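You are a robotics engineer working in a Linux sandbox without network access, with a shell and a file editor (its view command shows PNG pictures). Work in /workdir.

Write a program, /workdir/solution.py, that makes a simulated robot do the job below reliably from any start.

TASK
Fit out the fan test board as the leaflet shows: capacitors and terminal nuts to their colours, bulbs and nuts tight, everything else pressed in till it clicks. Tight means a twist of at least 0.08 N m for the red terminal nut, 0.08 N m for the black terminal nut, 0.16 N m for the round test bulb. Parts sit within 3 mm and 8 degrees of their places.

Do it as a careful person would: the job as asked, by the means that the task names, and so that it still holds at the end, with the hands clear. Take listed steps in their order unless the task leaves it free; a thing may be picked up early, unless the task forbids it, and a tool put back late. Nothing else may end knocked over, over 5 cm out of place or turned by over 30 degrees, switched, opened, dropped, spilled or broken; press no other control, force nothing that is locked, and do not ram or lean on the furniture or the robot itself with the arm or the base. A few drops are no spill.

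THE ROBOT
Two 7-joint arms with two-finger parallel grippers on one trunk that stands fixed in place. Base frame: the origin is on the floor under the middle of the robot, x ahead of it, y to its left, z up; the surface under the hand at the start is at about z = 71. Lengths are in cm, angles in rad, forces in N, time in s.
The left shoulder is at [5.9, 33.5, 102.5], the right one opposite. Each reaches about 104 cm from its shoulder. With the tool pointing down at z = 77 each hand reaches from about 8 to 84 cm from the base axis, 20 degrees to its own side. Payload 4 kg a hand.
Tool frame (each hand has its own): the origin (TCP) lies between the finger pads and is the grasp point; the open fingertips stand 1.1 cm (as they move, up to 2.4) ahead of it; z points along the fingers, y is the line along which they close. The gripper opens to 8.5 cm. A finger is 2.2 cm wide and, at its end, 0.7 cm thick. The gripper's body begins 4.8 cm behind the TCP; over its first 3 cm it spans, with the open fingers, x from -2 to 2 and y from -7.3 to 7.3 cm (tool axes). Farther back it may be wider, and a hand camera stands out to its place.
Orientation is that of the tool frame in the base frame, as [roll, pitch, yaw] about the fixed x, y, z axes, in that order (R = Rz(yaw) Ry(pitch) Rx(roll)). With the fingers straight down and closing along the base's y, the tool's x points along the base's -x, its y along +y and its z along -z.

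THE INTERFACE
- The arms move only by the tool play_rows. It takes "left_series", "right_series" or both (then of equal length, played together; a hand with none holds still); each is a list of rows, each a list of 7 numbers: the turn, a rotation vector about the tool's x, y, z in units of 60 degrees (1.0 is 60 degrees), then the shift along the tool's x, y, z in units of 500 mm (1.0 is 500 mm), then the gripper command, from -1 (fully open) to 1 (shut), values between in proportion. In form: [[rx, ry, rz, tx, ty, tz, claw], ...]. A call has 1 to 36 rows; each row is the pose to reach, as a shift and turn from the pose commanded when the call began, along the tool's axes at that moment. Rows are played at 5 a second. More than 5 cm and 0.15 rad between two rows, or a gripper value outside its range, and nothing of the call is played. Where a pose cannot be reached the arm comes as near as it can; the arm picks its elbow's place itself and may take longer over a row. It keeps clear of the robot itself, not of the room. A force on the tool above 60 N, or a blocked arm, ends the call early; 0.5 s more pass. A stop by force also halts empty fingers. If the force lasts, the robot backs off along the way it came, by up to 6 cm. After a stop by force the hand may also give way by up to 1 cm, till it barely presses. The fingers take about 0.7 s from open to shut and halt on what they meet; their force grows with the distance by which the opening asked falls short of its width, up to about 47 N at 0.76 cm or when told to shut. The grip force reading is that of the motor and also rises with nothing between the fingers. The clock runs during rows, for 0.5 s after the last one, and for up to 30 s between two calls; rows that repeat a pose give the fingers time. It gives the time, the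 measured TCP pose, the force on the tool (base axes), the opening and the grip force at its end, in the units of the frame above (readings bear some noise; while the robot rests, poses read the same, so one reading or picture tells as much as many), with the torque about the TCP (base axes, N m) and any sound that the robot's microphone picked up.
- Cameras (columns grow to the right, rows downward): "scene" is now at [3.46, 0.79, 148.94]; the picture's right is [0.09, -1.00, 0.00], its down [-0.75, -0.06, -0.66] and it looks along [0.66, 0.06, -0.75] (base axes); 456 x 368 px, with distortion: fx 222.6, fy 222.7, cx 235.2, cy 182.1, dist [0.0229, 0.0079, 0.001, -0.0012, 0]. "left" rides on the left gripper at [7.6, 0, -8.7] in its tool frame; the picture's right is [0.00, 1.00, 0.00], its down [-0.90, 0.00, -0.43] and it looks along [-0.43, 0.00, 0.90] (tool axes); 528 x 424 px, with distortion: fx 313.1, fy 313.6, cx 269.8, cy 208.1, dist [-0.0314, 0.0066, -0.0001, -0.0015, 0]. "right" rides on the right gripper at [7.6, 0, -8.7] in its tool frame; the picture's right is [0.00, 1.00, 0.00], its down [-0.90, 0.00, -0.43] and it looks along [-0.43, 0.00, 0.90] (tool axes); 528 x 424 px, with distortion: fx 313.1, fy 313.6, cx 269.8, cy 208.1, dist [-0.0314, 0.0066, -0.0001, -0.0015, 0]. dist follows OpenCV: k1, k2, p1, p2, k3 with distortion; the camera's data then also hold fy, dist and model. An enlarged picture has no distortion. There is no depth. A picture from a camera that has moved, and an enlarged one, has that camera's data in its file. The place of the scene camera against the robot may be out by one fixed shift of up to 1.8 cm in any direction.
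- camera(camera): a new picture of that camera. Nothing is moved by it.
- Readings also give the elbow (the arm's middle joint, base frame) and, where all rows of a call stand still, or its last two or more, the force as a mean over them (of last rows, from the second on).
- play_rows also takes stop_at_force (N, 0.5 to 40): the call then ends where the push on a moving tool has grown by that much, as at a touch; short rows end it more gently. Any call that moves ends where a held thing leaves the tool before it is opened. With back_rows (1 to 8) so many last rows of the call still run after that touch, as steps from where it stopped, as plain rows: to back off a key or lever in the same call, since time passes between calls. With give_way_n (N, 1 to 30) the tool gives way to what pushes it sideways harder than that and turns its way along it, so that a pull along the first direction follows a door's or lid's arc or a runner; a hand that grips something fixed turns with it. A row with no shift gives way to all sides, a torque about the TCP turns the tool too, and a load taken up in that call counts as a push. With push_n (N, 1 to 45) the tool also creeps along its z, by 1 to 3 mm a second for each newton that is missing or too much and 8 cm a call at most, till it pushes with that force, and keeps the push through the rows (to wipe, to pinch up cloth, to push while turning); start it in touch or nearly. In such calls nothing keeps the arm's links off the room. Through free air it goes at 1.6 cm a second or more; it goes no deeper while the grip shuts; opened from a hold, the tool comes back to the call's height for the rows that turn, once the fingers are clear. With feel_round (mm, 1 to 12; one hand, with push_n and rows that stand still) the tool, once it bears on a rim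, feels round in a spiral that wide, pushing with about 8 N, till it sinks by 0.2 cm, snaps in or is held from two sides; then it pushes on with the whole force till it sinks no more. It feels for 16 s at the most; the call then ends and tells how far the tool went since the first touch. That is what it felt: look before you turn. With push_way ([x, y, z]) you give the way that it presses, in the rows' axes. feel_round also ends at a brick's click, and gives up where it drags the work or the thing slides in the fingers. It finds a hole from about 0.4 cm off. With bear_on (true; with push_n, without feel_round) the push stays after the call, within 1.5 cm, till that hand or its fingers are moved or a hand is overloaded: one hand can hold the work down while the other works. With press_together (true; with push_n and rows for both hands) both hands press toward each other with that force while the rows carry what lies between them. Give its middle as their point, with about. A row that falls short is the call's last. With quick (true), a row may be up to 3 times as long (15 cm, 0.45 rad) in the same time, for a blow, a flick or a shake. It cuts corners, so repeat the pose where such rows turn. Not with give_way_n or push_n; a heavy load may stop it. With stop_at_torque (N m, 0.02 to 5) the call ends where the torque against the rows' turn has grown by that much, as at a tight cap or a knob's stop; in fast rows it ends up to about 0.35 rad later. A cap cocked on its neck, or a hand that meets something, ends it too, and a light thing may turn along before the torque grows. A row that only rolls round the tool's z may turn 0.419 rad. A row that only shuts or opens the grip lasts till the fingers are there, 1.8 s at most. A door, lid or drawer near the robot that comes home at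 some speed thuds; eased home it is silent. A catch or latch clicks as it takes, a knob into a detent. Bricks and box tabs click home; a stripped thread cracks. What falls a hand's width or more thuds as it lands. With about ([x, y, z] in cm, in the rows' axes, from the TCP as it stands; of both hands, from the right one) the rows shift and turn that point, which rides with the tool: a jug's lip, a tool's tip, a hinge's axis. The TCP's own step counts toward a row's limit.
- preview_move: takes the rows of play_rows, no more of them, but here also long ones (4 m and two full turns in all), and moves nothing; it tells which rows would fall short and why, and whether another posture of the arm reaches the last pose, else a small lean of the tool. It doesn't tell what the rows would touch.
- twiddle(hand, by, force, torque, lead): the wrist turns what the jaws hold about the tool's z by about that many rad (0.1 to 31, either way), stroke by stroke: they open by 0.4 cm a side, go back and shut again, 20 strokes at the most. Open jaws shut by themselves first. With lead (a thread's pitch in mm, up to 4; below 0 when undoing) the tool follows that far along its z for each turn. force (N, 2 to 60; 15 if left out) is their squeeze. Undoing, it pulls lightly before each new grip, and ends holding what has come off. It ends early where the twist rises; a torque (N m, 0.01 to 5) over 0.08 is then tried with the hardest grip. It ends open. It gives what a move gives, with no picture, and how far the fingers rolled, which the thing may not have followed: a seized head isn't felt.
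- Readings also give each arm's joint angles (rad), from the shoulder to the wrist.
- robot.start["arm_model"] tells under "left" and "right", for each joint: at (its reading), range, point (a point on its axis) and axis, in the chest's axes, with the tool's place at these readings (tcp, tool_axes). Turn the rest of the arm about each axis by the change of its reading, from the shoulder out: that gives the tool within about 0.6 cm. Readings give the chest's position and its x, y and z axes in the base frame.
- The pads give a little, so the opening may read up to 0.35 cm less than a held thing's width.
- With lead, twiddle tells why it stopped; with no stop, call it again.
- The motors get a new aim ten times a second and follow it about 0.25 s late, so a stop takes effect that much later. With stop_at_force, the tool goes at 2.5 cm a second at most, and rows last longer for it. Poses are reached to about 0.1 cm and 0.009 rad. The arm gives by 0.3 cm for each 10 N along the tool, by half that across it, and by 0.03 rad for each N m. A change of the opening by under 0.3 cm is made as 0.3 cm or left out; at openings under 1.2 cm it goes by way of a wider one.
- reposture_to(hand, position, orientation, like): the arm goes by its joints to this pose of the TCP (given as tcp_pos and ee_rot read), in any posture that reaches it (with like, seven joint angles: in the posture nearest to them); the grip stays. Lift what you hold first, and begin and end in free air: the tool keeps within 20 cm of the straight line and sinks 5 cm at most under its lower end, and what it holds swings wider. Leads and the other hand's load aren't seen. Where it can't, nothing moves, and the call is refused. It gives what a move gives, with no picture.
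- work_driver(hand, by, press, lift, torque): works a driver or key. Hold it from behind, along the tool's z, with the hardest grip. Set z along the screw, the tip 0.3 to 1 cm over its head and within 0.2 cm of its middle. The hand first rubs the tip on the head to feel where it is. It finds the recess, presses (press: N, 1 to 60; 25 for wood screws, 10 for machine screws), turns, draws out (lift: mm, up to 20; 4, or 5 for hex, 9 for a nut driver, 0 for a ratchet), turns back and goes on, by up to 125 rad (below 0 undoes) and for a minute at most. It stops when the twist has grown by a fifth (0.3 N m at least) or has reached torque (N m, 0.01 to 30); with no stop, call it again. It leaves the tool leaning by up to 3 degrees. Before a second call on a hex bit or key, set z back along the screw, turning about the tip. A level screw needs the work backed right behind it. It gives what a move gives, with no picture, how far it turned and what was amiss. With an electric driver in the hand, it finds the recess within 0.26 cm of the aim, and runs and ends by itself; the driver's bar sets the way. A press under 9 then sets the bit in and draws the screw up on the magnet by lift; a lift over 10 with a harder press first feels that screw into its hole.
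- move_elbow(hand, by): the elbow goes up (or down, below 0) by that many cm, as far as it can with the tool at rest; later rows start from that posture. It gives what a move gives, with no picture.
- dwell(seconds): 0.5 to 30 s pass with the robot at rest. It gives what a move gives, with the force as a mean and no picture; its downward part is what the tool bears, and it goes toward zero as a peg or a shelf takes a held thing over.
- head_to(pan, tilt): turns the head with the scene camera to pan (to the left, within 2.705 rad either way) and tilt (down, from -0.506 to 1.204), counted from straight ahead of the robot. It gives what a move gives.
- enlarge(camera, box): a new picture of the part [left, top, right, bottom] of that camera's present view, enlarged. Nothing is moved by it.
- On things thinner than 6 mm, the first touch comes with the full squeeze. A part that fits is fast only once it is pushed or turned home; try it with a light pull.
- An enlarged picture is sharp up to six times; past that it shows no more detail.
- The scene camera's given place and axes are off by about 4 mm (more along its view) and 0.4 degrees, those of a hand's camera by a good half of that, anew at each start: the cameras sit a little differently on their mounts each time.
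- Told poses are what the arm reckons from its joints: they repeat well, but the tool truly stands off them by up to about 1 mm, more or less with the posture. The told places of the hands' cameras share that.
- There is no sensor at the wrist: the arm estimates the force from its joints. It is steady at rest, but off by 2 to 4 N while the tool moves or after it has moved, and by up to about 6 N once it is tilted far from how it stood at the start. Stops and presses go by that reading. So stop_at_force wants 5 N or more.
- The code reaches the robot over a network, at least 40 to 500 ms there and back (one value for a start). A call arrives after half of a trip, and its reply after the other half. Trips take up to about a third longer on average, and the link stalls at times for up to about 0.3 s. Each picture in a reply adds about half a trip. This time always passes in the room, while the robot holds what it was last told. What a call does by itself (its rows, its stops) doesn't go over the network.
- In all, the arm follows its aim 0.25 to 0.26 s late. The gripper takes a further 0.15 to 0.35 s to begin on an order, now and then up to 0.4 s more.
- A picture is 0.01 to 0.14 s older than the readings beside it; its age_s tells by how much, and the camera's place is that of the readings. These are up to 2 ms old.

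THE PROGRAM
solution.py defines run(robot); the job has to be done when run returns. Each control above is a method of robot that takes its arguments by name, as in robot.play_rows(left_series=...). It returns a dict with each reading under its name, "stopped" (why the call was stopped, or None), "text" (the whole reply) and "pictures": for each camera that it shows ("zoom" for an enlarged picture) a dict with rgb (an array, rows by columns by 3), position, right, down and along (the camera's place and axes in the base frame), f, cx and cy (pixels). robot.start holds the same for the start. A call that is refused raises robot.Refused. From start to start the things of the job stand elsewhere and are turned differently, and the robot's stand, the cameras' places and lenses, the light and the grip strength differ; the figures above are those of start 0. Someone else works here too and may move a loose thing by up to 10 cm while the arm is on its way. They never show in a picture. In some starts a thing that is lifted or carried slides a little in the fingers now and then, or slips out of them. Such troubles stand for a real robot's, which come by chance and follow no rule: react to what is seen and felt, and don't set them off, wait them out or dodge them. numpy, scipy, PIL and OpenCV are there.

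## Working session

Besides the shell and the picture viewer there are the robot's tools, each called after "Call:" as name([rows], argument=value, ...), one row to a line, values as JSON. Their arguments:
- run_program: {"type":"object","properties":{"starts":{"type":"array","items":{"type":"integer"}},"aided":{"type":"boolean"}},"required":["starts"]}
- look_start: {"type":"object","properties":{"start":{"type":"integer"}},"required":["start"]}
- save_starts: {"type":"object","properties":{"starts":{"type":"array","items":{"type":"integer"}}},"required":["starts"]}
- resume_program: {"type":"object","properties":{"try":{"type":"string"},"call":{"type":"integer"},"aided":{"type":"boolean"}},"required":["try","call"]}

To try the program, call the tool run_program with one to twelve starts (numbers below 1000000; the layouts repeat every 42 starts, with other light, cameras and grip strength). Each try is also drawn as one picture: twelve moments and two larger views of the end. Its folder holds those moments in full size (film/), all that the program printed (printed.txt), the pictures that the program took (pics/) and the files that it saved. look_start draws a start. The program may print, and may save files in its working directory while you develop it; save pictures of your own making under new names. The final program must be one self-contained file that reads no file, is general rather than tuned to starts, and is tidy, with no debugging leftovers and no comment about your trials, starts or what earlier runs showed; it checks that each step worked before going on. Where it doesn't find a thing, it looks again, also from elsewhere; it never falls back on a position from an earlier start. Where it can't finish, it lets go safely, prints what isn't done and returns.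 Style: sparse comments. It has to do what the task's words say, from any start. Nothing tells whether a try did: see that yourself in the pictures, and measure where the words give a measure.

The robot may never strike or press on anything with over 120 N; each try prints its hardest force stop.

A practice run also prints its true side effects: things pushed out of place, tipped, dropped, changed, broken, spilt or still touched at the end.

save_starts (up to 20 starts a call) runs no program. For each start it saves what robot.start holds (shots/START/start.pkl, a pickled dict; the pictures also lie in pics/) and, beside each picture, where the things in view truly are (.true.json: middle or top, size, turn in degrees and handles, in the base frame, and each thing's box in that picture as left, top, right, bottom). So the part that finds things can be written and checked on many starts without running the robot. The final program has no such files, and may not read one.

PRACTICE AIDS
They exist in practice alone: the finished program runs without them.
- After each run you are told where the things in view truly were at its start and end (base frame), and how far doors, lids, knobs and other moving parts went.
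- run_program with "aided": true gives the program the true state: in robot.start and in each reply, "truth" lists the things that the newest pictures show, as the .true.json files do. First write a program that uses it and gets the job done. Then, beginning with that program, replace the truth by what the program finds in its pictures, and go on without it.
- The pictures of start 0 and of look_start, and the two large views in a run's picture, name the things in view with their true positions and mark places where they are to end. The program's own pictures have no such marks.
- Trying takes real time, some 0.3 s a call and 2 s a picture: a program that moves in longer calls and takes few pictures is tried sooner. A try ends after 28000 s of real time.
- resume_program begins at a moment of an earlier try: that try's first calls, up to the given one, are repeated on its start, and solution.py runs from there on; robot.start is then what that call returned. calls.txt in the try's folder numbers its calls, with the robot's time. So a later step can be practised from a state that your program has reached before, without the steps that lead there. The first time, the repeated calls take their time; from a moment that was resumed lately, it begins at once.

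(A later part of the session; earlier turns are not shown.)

```bash
cd /workdir && for k in 0 11 14 19 9; do echo "#### $k"; grep -v "mat \|recognise" runs/015_start$k/log.txt | sed 's/np.float64//g; s/array//g' | cut -c1-170 | head -75; done
```

```text
#### 0
    0.0 board 0.23 [60.78 -0.07 75.52]
   35.4 calib right [ 0.03 -0.03 -0.03] [-0.    0.05  0.15] [1. 1. 1.] [60.63 -1.15 75.5 ] [ 0.1 -0.  -0. ] 0.48
   82.5 calib left [ 0.13 -0.02  0.02] [-0.17  0.08  0.14] [0.98 1.01 1.01] [60.52 -1.15 75.56] [ 0.   0.  -0.1] 0.63
   82.5 ===== 0 rocker at (0.0, -0.4) on the board cpu 33 real 111
   82.5  > pick right 0.8 insert w 4.0 (([ 56.3, -28.5,  75.4]), 'tilt', 1) 0.5
  116.4   in hand 0.17 [-0.13 -0.05  0.09] [ 0.18 -0.53 -0.2 ]
  116.4  > insert right 0.7 insert w 4.0 (([60.6, -1.4, 78.3]), 'tilt', 1) 0.5
  123.1   in hand 0.42 [ 0.01 -0.    0.01] [ 0.17 -0.27  0.01]
  123.1   board 0.63 [ 0.08  0.01 -0.05] [ 0.  0. -0.]
  125.5   in hand 0.42 [ 0.01 -0.   -0.02] [0.14 0.13 0.03]
  125.5   board 0.37 [ 0.03  0.02 -0.  ] [ 0.   0.  -0.1]
  127.3   aim [-0.09  0.    0.02] 0.25
  130.5   TOUCH rocker -0.55 of 1.1 [-0.11 -0.04]
  132.7     ! right play_rows  {'heard': 'snap'}
  132.7   PUSHED rocker [-0.08 -0.06 -0.19] True
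  137.3 ===== 1 rocker at (0.0, -4.7) on the board cpu 36 real 164
  137.3  > pick right 3.4 hand w 4.0 (([ 54.3, -33.2,  74.3]), 'tilt', 1) 0.5
  149.3   in hand 0.53 [-0.03 -0.06  0.07] [ 0.03  1.86 -0.1 ]
  149.3  > hand over left 3.2 hand w 2.2  0.5
  153.9   in hand 0.43 [-0.01  0.01  0.02] [-0.03  0.41  0.02]
  164.2   taker sees 0.47 [-0.12 -0.11 -0.06]
  174.2 UNWIND right (0.05744562646537999, 0.004748607914419898) [-1.52  0.45 -1.48  1.81  0.46  1.31 -0.07] (([[-1.59,  0.45, -1.58,  1.84,  0.46,  1.33, -0.11]]), ([0.]
  182.9   in hand 0.47 [-0.7  -0.05 -0.17] [-0.07 47.27 -0.14]
  182.9  > insert left inf insert w 2.2 (([58.6, -5.8, 76.9]), 'tilt', 47) 0.5
  182.9 SETBACK there is no way on with the rocker
  182.9  > insert left inf insert w 2.2 (([58.6, -5.8, 76.9]), 'tilt', 47) 0.5
  182.9 SETBACK there is no way on with the rocker
  182.9  > insert left inf insert w 2.2 (([58.6, -5.8, 76.9]), 'tilt', 47) 0.5
  182.9 SETBACK there is no way on with the rocker
  182.9  > insert left inf insert w 2.2 (([58.6, -5.8, 76.9]), 'tilt', 47) 0.5
  182.9 SETBACK there is no way on with the rocker
  189.1   in hand 0.31 [ 0.85 -0.   -0.14] [ 0.25 56.46 -0.06]
  196.2 ===== 2 rocker at (0.0, -9.0) on the board cpu 38 real 225
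  196.2  > pick right 3.3 hand w 4.0 (([ 57. , -20.8,  74.3]), 'tilt', 5) 0.5
  205.5 SETBACK the rocker is not where it was
  205.5  > pick left 3.4 hand w 2.2 (([55.2, -2.6, 79.6]), 'tilt', 0) 0.5
  215.1  > pick left 3.3 hand w 2.2 (([52.3, -4.3, 79.6]), 'tilt', 13) 0.5
  230.6   in hand 0.49 [-0.8  -0.04  0.88] [  0.08 -56.41  -0.33]
  230.6  > hand over right 3.2 hand w 4.0  0.5
  237.5   in hand 0.44 [ 0.04 -0.   -0.06] [ 0.03  1.92 -0.03]
  246.5   taker sees 0.02 [-0.05  0.02 -0.03]
  252.6     ! right play_rows stopped in row 1 (right hand): the held thing left the tool; the commanded pose is now the measured one 
  252.6   BAD WIDTH 0.0 4.0
  256.5 SETBACK the right hand missed the rocker
  256.5  > hand over right 3.1 hand w 4.0  0.5
  272.6   in hand 0.63 [-0.03  0.    0.01] [ 0.04  0.38 -0.01]
  283.0   taker sees 0.08 [-0.17 -0.02 -0.09]
  289.0   BAD WIDTH 0.0 4.0
  293.0 SETBACK the right hand missed the rocker
  293.0  > hand over right 3.1 hand w 4.0  0.5
  301.1   in hand 0.61 [ 0.01 -0.   -0.02] [ 0.   -0.4   0.01]
  311.6   taker sees 0.05 [-0.08  0.04 -0.04]
  317.5     ! right play_rows stopped in row 1 (right hand): the held thing left the tool; the commanded pose is now the measured one 
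  317.5   BAD WIDTH 0.0 4.0
  321.2 SETBACK the right hand missed the rocker
  331.9   in hand 0.23 [-0.74 -0.05  0.63] [ -0.1  -43.11  -0.16]
  339.6 ===== 3 rocker at (0.0, -13.3) on the board cpu 43 real 364
  339.6  > pick left 3.5 hand w 4.0 (([53.7, -3.3, 78.7]), 'tilt', 15) 0.5
  344.1  > pick left 3.5 hand w 4.0 (([53.2, -3.3, 78.7]), 'tilt', 15) 0.5
  356.1   in hand 0.23 [-0.72  0.   -0.09] [-0.26 15.99  0.3 ]
  356.1  > hand over right 3.6 hand w 2.2  0.5
  360.1   in hand 0.57 [ 0.54 -0.02  0.24] [ -0.06 -52.02   0.2 ]
  360.1  > hand over right 2.8 hand w 2.2  0.5
  366.1   in hand 0.22 [ 0.13 -0.01  0.31] [ 0.01 34.9  -0.05]
  366.1  > hand over right 3.2 hand w 2.2  0.5
  370.4   in hand 0.05 [-0.01  0.01  0.01] [ 0.02  0.32 -0.06]
  381.0   taker sees 0.19 [-0.07 -0.08 -0.03]
  394.5   in hand 0.22 [ 0.12 -0.05  0.71] [  -0.21 -178.9     0.12]
  394.5  > hand over left 3.8 hand w 4.0  0.5
  396.8   in hand 0.29 [-0.06  0.01  0.08] [-0.01 -0.76  0.05]
  404.8   taker sees 0.21 [-0.03  0.06 -0.01]
  420.9   in hand 0.03 [-0.2  -0.02 -0.08] [ 0.03 -2.54 -0.09]
  420.9  > insert left 1.1 insert w 4.0 (([ 60.6, -13.8,  78.2]), 'tilt', 15) 0.5
  426.8   in hand 0.38 [-0.06 -0.   -0.01] [-171.1     0.07  -55.83]
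  426.8  > hand over right 3.1 hand w 2.2  0.5
#### 11
    0.0 board 0.34 [55.77 -1.   75.52]
   41.6 calib right [-0.    0.12  0.17] [ 0.02  0.08 -0.03] [1.   1.   0.99] [55.5  -1.11 75.75] [ 0.1 -0.   0. ] 0.51
   98.4 calib left [ 0.19 -0.16 -0.09] [-0.05  0.11 -0.13] [0.99 1.   1.01] [55.56 -1.13 75.51] [ 0.  -0.  -0.1] 0.63
   98.4 ===== 11 fuse at (-7.2, 4.6) on the board cpu 37 real 153
   98.4  > pick left 1.4 insert w 2.0 (([51. , 22.3, 75.6]), 'tilt', 1) 0.5
  138.4   in hand 0.48 [ 0.   -0.02 -0.01] [ 0.13  0.92 -0.2 ]
  138.4  > insert left 1.0 insert w 2.0 (([48.4,  3.5, 79.5]), 'tilt', 1) 0.5
  145.2   in hand 0.38 [ 0.03 -0.   -0.03] [ 0.15  0.27 -0.05]
  145.2   board 0.56 [-0.04 -0.05  0.02] [ 0.  -0.  -0.1]
  148.5   in hand 0.4 [ 0.    0.   -0.01] [0.02 1.62 0.06]
  148.5   board 0.55 [-0.02 -0.02  0.  ] [ 0.  -0.  -0.1]
  151.3   aim [-0.09  0.22 -0.04] 0.43
  153.7   TOUCH fuse -0.06 of 1.1 [-0.02  0.14]
  155.2   in hand 0.4 [ 0. -0. -0.] [-0.03  0.25  0.1 ]
  155.2   board 0.54 [0.03 0.01 0.01] [ 0.1  0.  -0.1]
  158.0   aim [-0.12  0.2   0.07] 0.27
  161.2   TOUCH fuse -0.54 of 1.1 [-0.09  0.16]
  163.7     ! left play_rows  {'heard': 'snap'}
  163.7   PUSHED fuse [-0.08  0.17 -0.02] True
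  169.7 ===== 12 fuse at (-7.2, 8.8) on the board cpu 39 real 221
  169.7  > pick left 1.4 insert w 2.0 (([50.7, 30.3, 75.6]), 'tilt', 1) 0.5
  186.9   in hand 0.5 [-0.01 -0.02 -0.05] [ 0.02  1.56 -0.18]
  186.9  > insert left 1.1 insert w 2.0 (([48.3,  7.6, 79.7]), 'tilt', 2) 0.5
  193.7   in hand 0.38 [ 0.03  0.   -0.04] [ 0.12 -0.69 -0.01]
  193.7   board 0.63 [-0.    0.01 -0.01] [ 0.1 -0.  -0.1]
  196.9   in hand 0.45 [ 0.01  0.   -0.02] [0.08 1.72 0.06]
  196.9   board 0.56 [-0.03  0.   -0.  ] [ 0.1 -0.  -0.1]
  199.8   aim [-0.15  0.16 -0.04] 0.35
  202.8   TOUCH fuse -0.5 of 1.1 [-0.03  0.15]
  205.3     ! left play_rows  {'heard': 'snap'}
  205.3   PUSHED fuse [-0.05  0.14  0.02] True
  211.5 ===== 13 fuse at (-7.2, 13.0) on the board cpu 40 real 267
  211.5  > pick left 3.9 hand w 4.6 (([44.1, 35.7, 74.4]), 'tilt', 15) 0.5
  226.5   in hand 0.34 [-0.17 -0.03  0.01] [-0.05  1.73  0.03]
  226.5  > hand over right 3.2 hand w 2.0  0.5
  234.0   in hand 0.23 [-0.07  0.    0.04] [-0.03  1.17  0.1 ]
  246.3   taker sees 0.49 [-0.02  0.03 -0.01]
  262.6   in hand 0.31 [-0.    0.04  0.03] [ 0.35 -0.17 -0.21]
  262.6  > insert right 1.1 insert w 2.0 (([48.3, 11.9, 79.6]), 'tilt', 0) 0.5
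  269.9   in hand 0.43 [-0.01  0.01  0.01] [ 0.31  0.14 -0.21]
  269.9   board 0.45 [0.06 0.02 0.03] [ 0.1  0.  -0.1]
  272.9   in hand 0.47 [ 0.   -0.   -0.01] [ 0.23  0.66 -0.02]
  272.9   board 0.39 [-0.05  0.04  0.01] [ 0.1  0.  -0.2]
  275.5   aim [ 0.01 -0.01  0.07] 0.18
  278.7   TOUCH fuse -0.36 of 1.1 [ 0.05 -0.01]
  280.2   in hand 0.47 [-0.   -0.    0.01] [0.17 0.16 0.05]
  280.2   board 0.35 [0.   0.02 0.01] [ 0.1  0.  -0.2]
  282.8   aim [-0.05 -0.    0.06] 0.34
  285.6   TOUCH fuse -0.14 of 1.1 [ 0.06 -0.03]
  303.1     ! right play_rows  {'the right tool went since the first touch': [-0.01, -0.02, -0.42]}
  305.4   FELT -0.6 [ 0.06 -0.01]
  307.9     ! right play_rows  {'heard': 'snap'}
  307.9   PUSHED fuse [0.02 0.02 0.16] True
  319.1 END cpu 42 real 389
#### 14
    0.0 board 0.26 [61.97 -1.23 75.51]
   36.0 calib right [-0.39  0.11 -0.08] [-0.18  0.16 -0.21] [0.97 0.99 1.03] [60.39 -1.1  75.5 ] [0. 0. 0.] 0.44
   86.8 calib left [ 0.06 -0.39 -0.14] [ 0.02 -0.24 -0.19] [1.   0.99 1.01] [60.38 -1.05 75.39] [0.  0.  0.1] 0.62
   86.8 ===== 14 link at (-7.2, -0.4) on the board cpu 35 real 142
   86.8  > pick left 0.6 insert w 1.4 (([46.1, 38.8, 76. ]), 'tilt', 2) 0.5
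  123.5   in hand 0.5 [ 0.02 -0.    0.01] [ 0.11 -1.3  -0.02]
  123.5  > insert left 0.5 insert w 1.4 (([53. , -1.5, 78.3]), 'tilt', 1) 0.5
  130.1   in hand 0.5 [-0.    0.    0.01] [ 0.01 -0.02 -0.  ]
  130.1   board 0.52 [-0.09 -0.05  0.01] [0.  0.1 0.1]
  132.4   in hand 0.46 [ 0.06  0.   -0.04] [-0.02  4.72 -0.  ]
  132.4   board 0.53 [0.   0.02 0.  ] [0.  0.1 0. ]
  134.6   aim [ 0.2   0.13 -0.12] 0.58
  136.6   TOUCH link 0.09 of 1.3 [0.22 0.11]
  137.9   in hand 0.49 [-0.33 -0.02  0.4 ] [  0.14 -12.    -0.02]
  137.9   board 0.56 [-0.01 -0.03 -0.  ] [0.  0.1 0.1]
  139.9   aim [ 0.3   0.14 -0.08] 0.4
  142.3   TOUCH link -0.26 of 1.3 [0.11 0.07]
  148.4     ! left play_rows stopped in row 5 (left hand): it sank and bears again, or is held from two sides; the commanded pose is now th {'the left tool went since the
  150.6   FELT -1.14 [-0.02  0.12]
  152.9   PUSHED link [ 0.08  0.13 -0.08] False
  158.1 SETBACK no finger reaches the link
  158.1 SETBACK no finger reaches the link
  158.1 SETBACK no finger reaches the link
  158.1 SETBACK no finger reaches the link
  158.1 ===== 15 link at (-7.2, -4.7) on the board cpu 37 real 209
  158.1  > pick left 5.7 hand w 3.2 (([42.2, 31.7, 74.3]), 'tilt', 6) 0.28
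  171.1   in hand 0.5 [ 0.14 -0.03  0.2 ] [-0.16  1.32  0.03]
  171.1  > hand over right 3.1 hand w 1.4  0.5
  182.5   in hand 0.46 [-0.04 -0.01 -0.01] [-0.08  2.81 -0.21]
  192.8   taker sees 0.59 [0.06 0.18 0.03]
  210.5   in hand 0.43 [ 0.03 -0.01  0.13] [-0.09 -0.97  0.  ]
  210.5  > insert right 0.4 insert w 1.4 (([53. , -5.9, 78.5]), 'tilt', 1) 0.5
  215.8   in hand 0.48 [ 0.02  0.01 -0.07] [-0.04  0.5   0.01]
  215.8   board 0.45 [0.1  0.04 0.04] [-0.   0.1  0.1]
  218.0   in hand 0.43 [ 0.04  0.   -0.04] [-0.08  1.23  0.01]
  218.0   board 0.47 [-0.01 -0.15 -0.  ] [-0.   0.1  0.5]
  220.2   aim [ 0.12  0.01 -0.03] 0.31
  222.4   TOUCH link 0.05 of 1.3 [0.13 0.04]
  223.5   in hand 0.45 [-0.01  0.   -0.  ] [-0.08  0.71  0.01]
  223.5   board 0.44 [ 0.01 -0.01 -0.  ] [-0.   0.1  0.2]
  225.5   aim [ 0.07  0.05 -0.03] 0.1
  227.6   TOUCH link 0.08 of 1.3 [0.09 0.06]
  231.8     ! right play_rows stopped in row 5 (right hand): it sank and bears again, or is held from two sides; the commanded pose is now t {'the right tool went since t
  233.9   FELT -0.9 [0.2  0.24]
  236.2   PUSHED link [0.24 0.28 0.37] False
  241.2 SETBACK no finger reaches the link
  241.2 SETBACK no finger reaches the link
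  241.2 SETBACK no finger reaches the link
  241.2 SETBACK no finger reaches the link
  245.6 END cpu 39 real 300
#### 19
    0.0 board 0.25 [60.71  3.92 75.52]
   38.1 calib right [ 0.26  0.04 -0.07] [-0.2   0.21 -0.02] [0.97 1.   1.03] [60.49  4.05 75.59] [ 0.  -0.   0.1] 0.47
   86.7 calib left [-0.07  0.03  0.19] [0.13 0.01 0.09] [0.98 1.   1.02] [60.71  4.09 75.74] [-0.1 -0.1 -0.1] 0.58
   86.7 ===== 16 red nut at (-7.2, -9.0) on the board cpu 35 real 143
   86.7  > pick right 1.7 insert w 2.44 (([44.1, 18.2, 73.9]), 'tilt', 3) 0.5
  124.2   in hand 0.34 [ 0.06  0.04 -0.01] [-0.03 -4.31 -0.  ]
  124.2  > insert right 1.0 insert w 2.44 (([53.6, -5. , 79.3]), 'tilt', 4) 0.5
  127.3   in hand 0.58 [ 0.01  0.01 -0.01] [-0.02  0.02 -0.  ]
  127.3   board 0.47 [-0.16 -0.1  -0.06] [ 0.  -0.1  0.1]
  129.2   in hand 0.51 [ 0.  0. -0.] [-0.01  0.07 -0.  ]
  129.2   board 0.48 [ 0.03  0.01 -0.01] [ 0.  -0.1  0.2]
  130.7   aim [ 0.02 -0.    0.02] 0.21
  133.3   TOUCH red nut -0.23 of 1.4 [ 0.03 -0.03]
  134.6   in hand 0.53 [ 0. -0. -0.] [-0.01  0.01 -0.  ]
  134.6   board 0.47 [-0.03 -0.01 -0.  ] [ 0.  -0.1  0.2]
  136.0   aim [ 0.07  0.01 -0.02] 0.18
  138.6   TOUCH red nut -0.25 of 1.4 [ 0.04 -0.03]
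  142.2     ! right play_rows stopped in row 5 (right hand): it sank and bears again, or is held from two sides; the commanded pose is now t {'the right tool went since t
  144.2   FELT -0.86 [ 0.   -0.12]
  152.1   THREAD 2.28 sank 0.04 rose 0.0 [ 3.  -1.7 -7.3]
  156.0 SETBACK no hand can turn the red nut
  156.0 SETBACK no hand can turn the red nut
  156.0 SETBACK no hand can turn the red nut
  156.0 SETBACK no hand can turn the red nut
  156.0 ===== 17 black nut at (-7.2, -13.3) on the board cpu 37 real 212
  156.0  > pick left 1.7 insert w 2.44 (([45.1, 40.3, 74.5]), 'tilt', 4) 0.5
  172.3   in hand 0.54 [ 0.04  0.11 -0.19] [-0.01  0.57 -0.  ]
  172.3  > insert left 1.0 insert w 2.44 (([53.4, -9.2, 79.1]), 'tilt', 1) 0.5
  176.8   in hand 0.57 [ 0.02  0.02 -0.27] [ 0.04  1.33 -0.  ]
  176.8   board 0.39 [ 0.14 -0.06  0.01] [ 0.  -0.1 -0.1]
  178.9   in hand 0.51 [ 0.04  0.   -0.06] [ 0.05  0.22 -0.  ]
  178.9   board 0.48 [0.01 0.03 0.  ] [ 0.  -0.1 -0.1]
  180.3   aim [-0.23 -0.03 -0.02] 0.11
  183.2   TOUCH black nut -0.3 of 1.4 [-0.27 -0.18]
  184.4   in hand 0.53 [ 0.03  0.   -0.04] [ 0.02 -1.23  0.  ]
  184.4   board 0.51 [-0.1  0.1 -0. ] [-0.  -0.1 -0.4]
  186.1   aim [-0.25 -0.08  0.07] 0.5
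  188.9   TOUCH black nut -0.26 of 1.4 [-0.22 -0.12]
  192.0     ! left play_rows stopped in row 5 (left hand): it sank and bears again, or is held from two sides; the commanded pose is now th {'the left tool went since the
  194.0   FELT -0.82 [-0.29 -0.23]
  201.9   THREAD 2.28 sank 0.05 rose 0.0 [ 3.8  2.3 -4.9]
  206.2 SETBACK no hand can turn the black nut
  206.2 SETBACK no hand can turn the black nut
  206.2 SETBACK no hand can turn the black nut
  206.2 SETBACK no hand can turn the black nut
  212.6 END cpu 38 real 273
#### 9
    0.0 board 0.31 [65.83 -1.75 75.5 ]
   36.5 calib right [-0.1   0.18 -0.06] [-0.13 -0.05  0.02] [0.97 1.   1.02] [65.46 -1.18 75.5 ] [-0.  -0.  -0.1] 0.5
   83.5 calib left [ 0.24 -0.17  0.27] [0.03 0.06 0.17] [1.   0.99 1.01] [65.41 -0.97 75.72] [-0.   0.  -0.1] 0.6
   83.5 ===== 18 bulb at (7.2, 5.5) on the board cpu 33 real 116
   83.5  > pick left 0.7 insert w 4.5 (([68.8, 34.7, 77.7]), 'tilt', 10) 0.5
  115.3   in hand 0.59 [ 0.28  0.13 -0.07] [0.9  4.32 0.09]
  115.3  > insert left 0.4 insert w 4.5 (([72.3,  4.6, 82.4]), 'tilt', 11) 0.5
  120.6   in hand 0.47 [ 0.03  0.01 -0.03] [-0.25 -0.02 -0.06]
  120.6   board 0.7 [ 0.03 -0.02 -0.02] [-0.   0.1 -0.1]
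  122.5   in hand 0.48 [-0.    0.01  0.  ] [ 0.15 -0.16  0.02]
  122.5   board 0.65 [-0.    0.01 -0.01] [-0.   0.1 -0. ]
  123.9   aim [ 0.17 -0.24  0.02] 0.38
  128.5   TOUCH bulb -1.22 of 2.15 [ 0.1  -0.14]
  135.6   THREAD 1.8 sank 0.12 rose 0.0 [-1.9 -2.6 -2.9]
  139.8 SETBACK no hand can turn the bulb
  139.8 SETBACK no hand can turn the bulb
  139.8 SETBACK no hand can turn the bulb
  139.8 SETBACK no hand can turn the bulb
  139.8 ===== 19 bulb at (7.2, 12.2) on the board cpu 34 real 165
  139.8  > pick left 0.8 insert w 4.5 (([68.6, 24.4, 77.8]), 'tilt', 14) 0.5
  154.4   in hand 0.61 [ 0.09  0.16 -0.03] [ 0.14  0.88 -0.05]
  154.4  > insert left 0.6 insert w 4.5 (([72.4, 11.3, 82.5]), 'tilt', 14) 0.5
  156.7   in hand 0.5 [ 0.01  0.03 -0.01] [-0.15 -0.24 -0.05]
  156.7   board 0.7 [-0.05  0.07 -0.  ] [-0.   0.1  0.1]
  158.5   in hand 0.49 [-0.01  0.    0.01] [0.05 0.03 0.02]
  158.5   board 0.67 [-0.02 -0.01 -0.  ] [-0.   0.1  0. ]
  159.9   aim [ 0.18 -0.21 -0.08] 0.57
  164.6   TOUCH bulb -1.2 of 2.15 [ 0.08 -0.13]
  172.2   THREAD 2.16 sank 0.13 rose 0.0 [-4.7  0.5 -2.5]
  176.5 SETBACK no hand can turn the bulb
  176.5 SETBACK no hand can turn the bulb
  176.5 SETBACK no hand can turn the bulb
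  176.5 SETBACK no hand can turn the bulb
  181.3 END cpu 35 real 206
```

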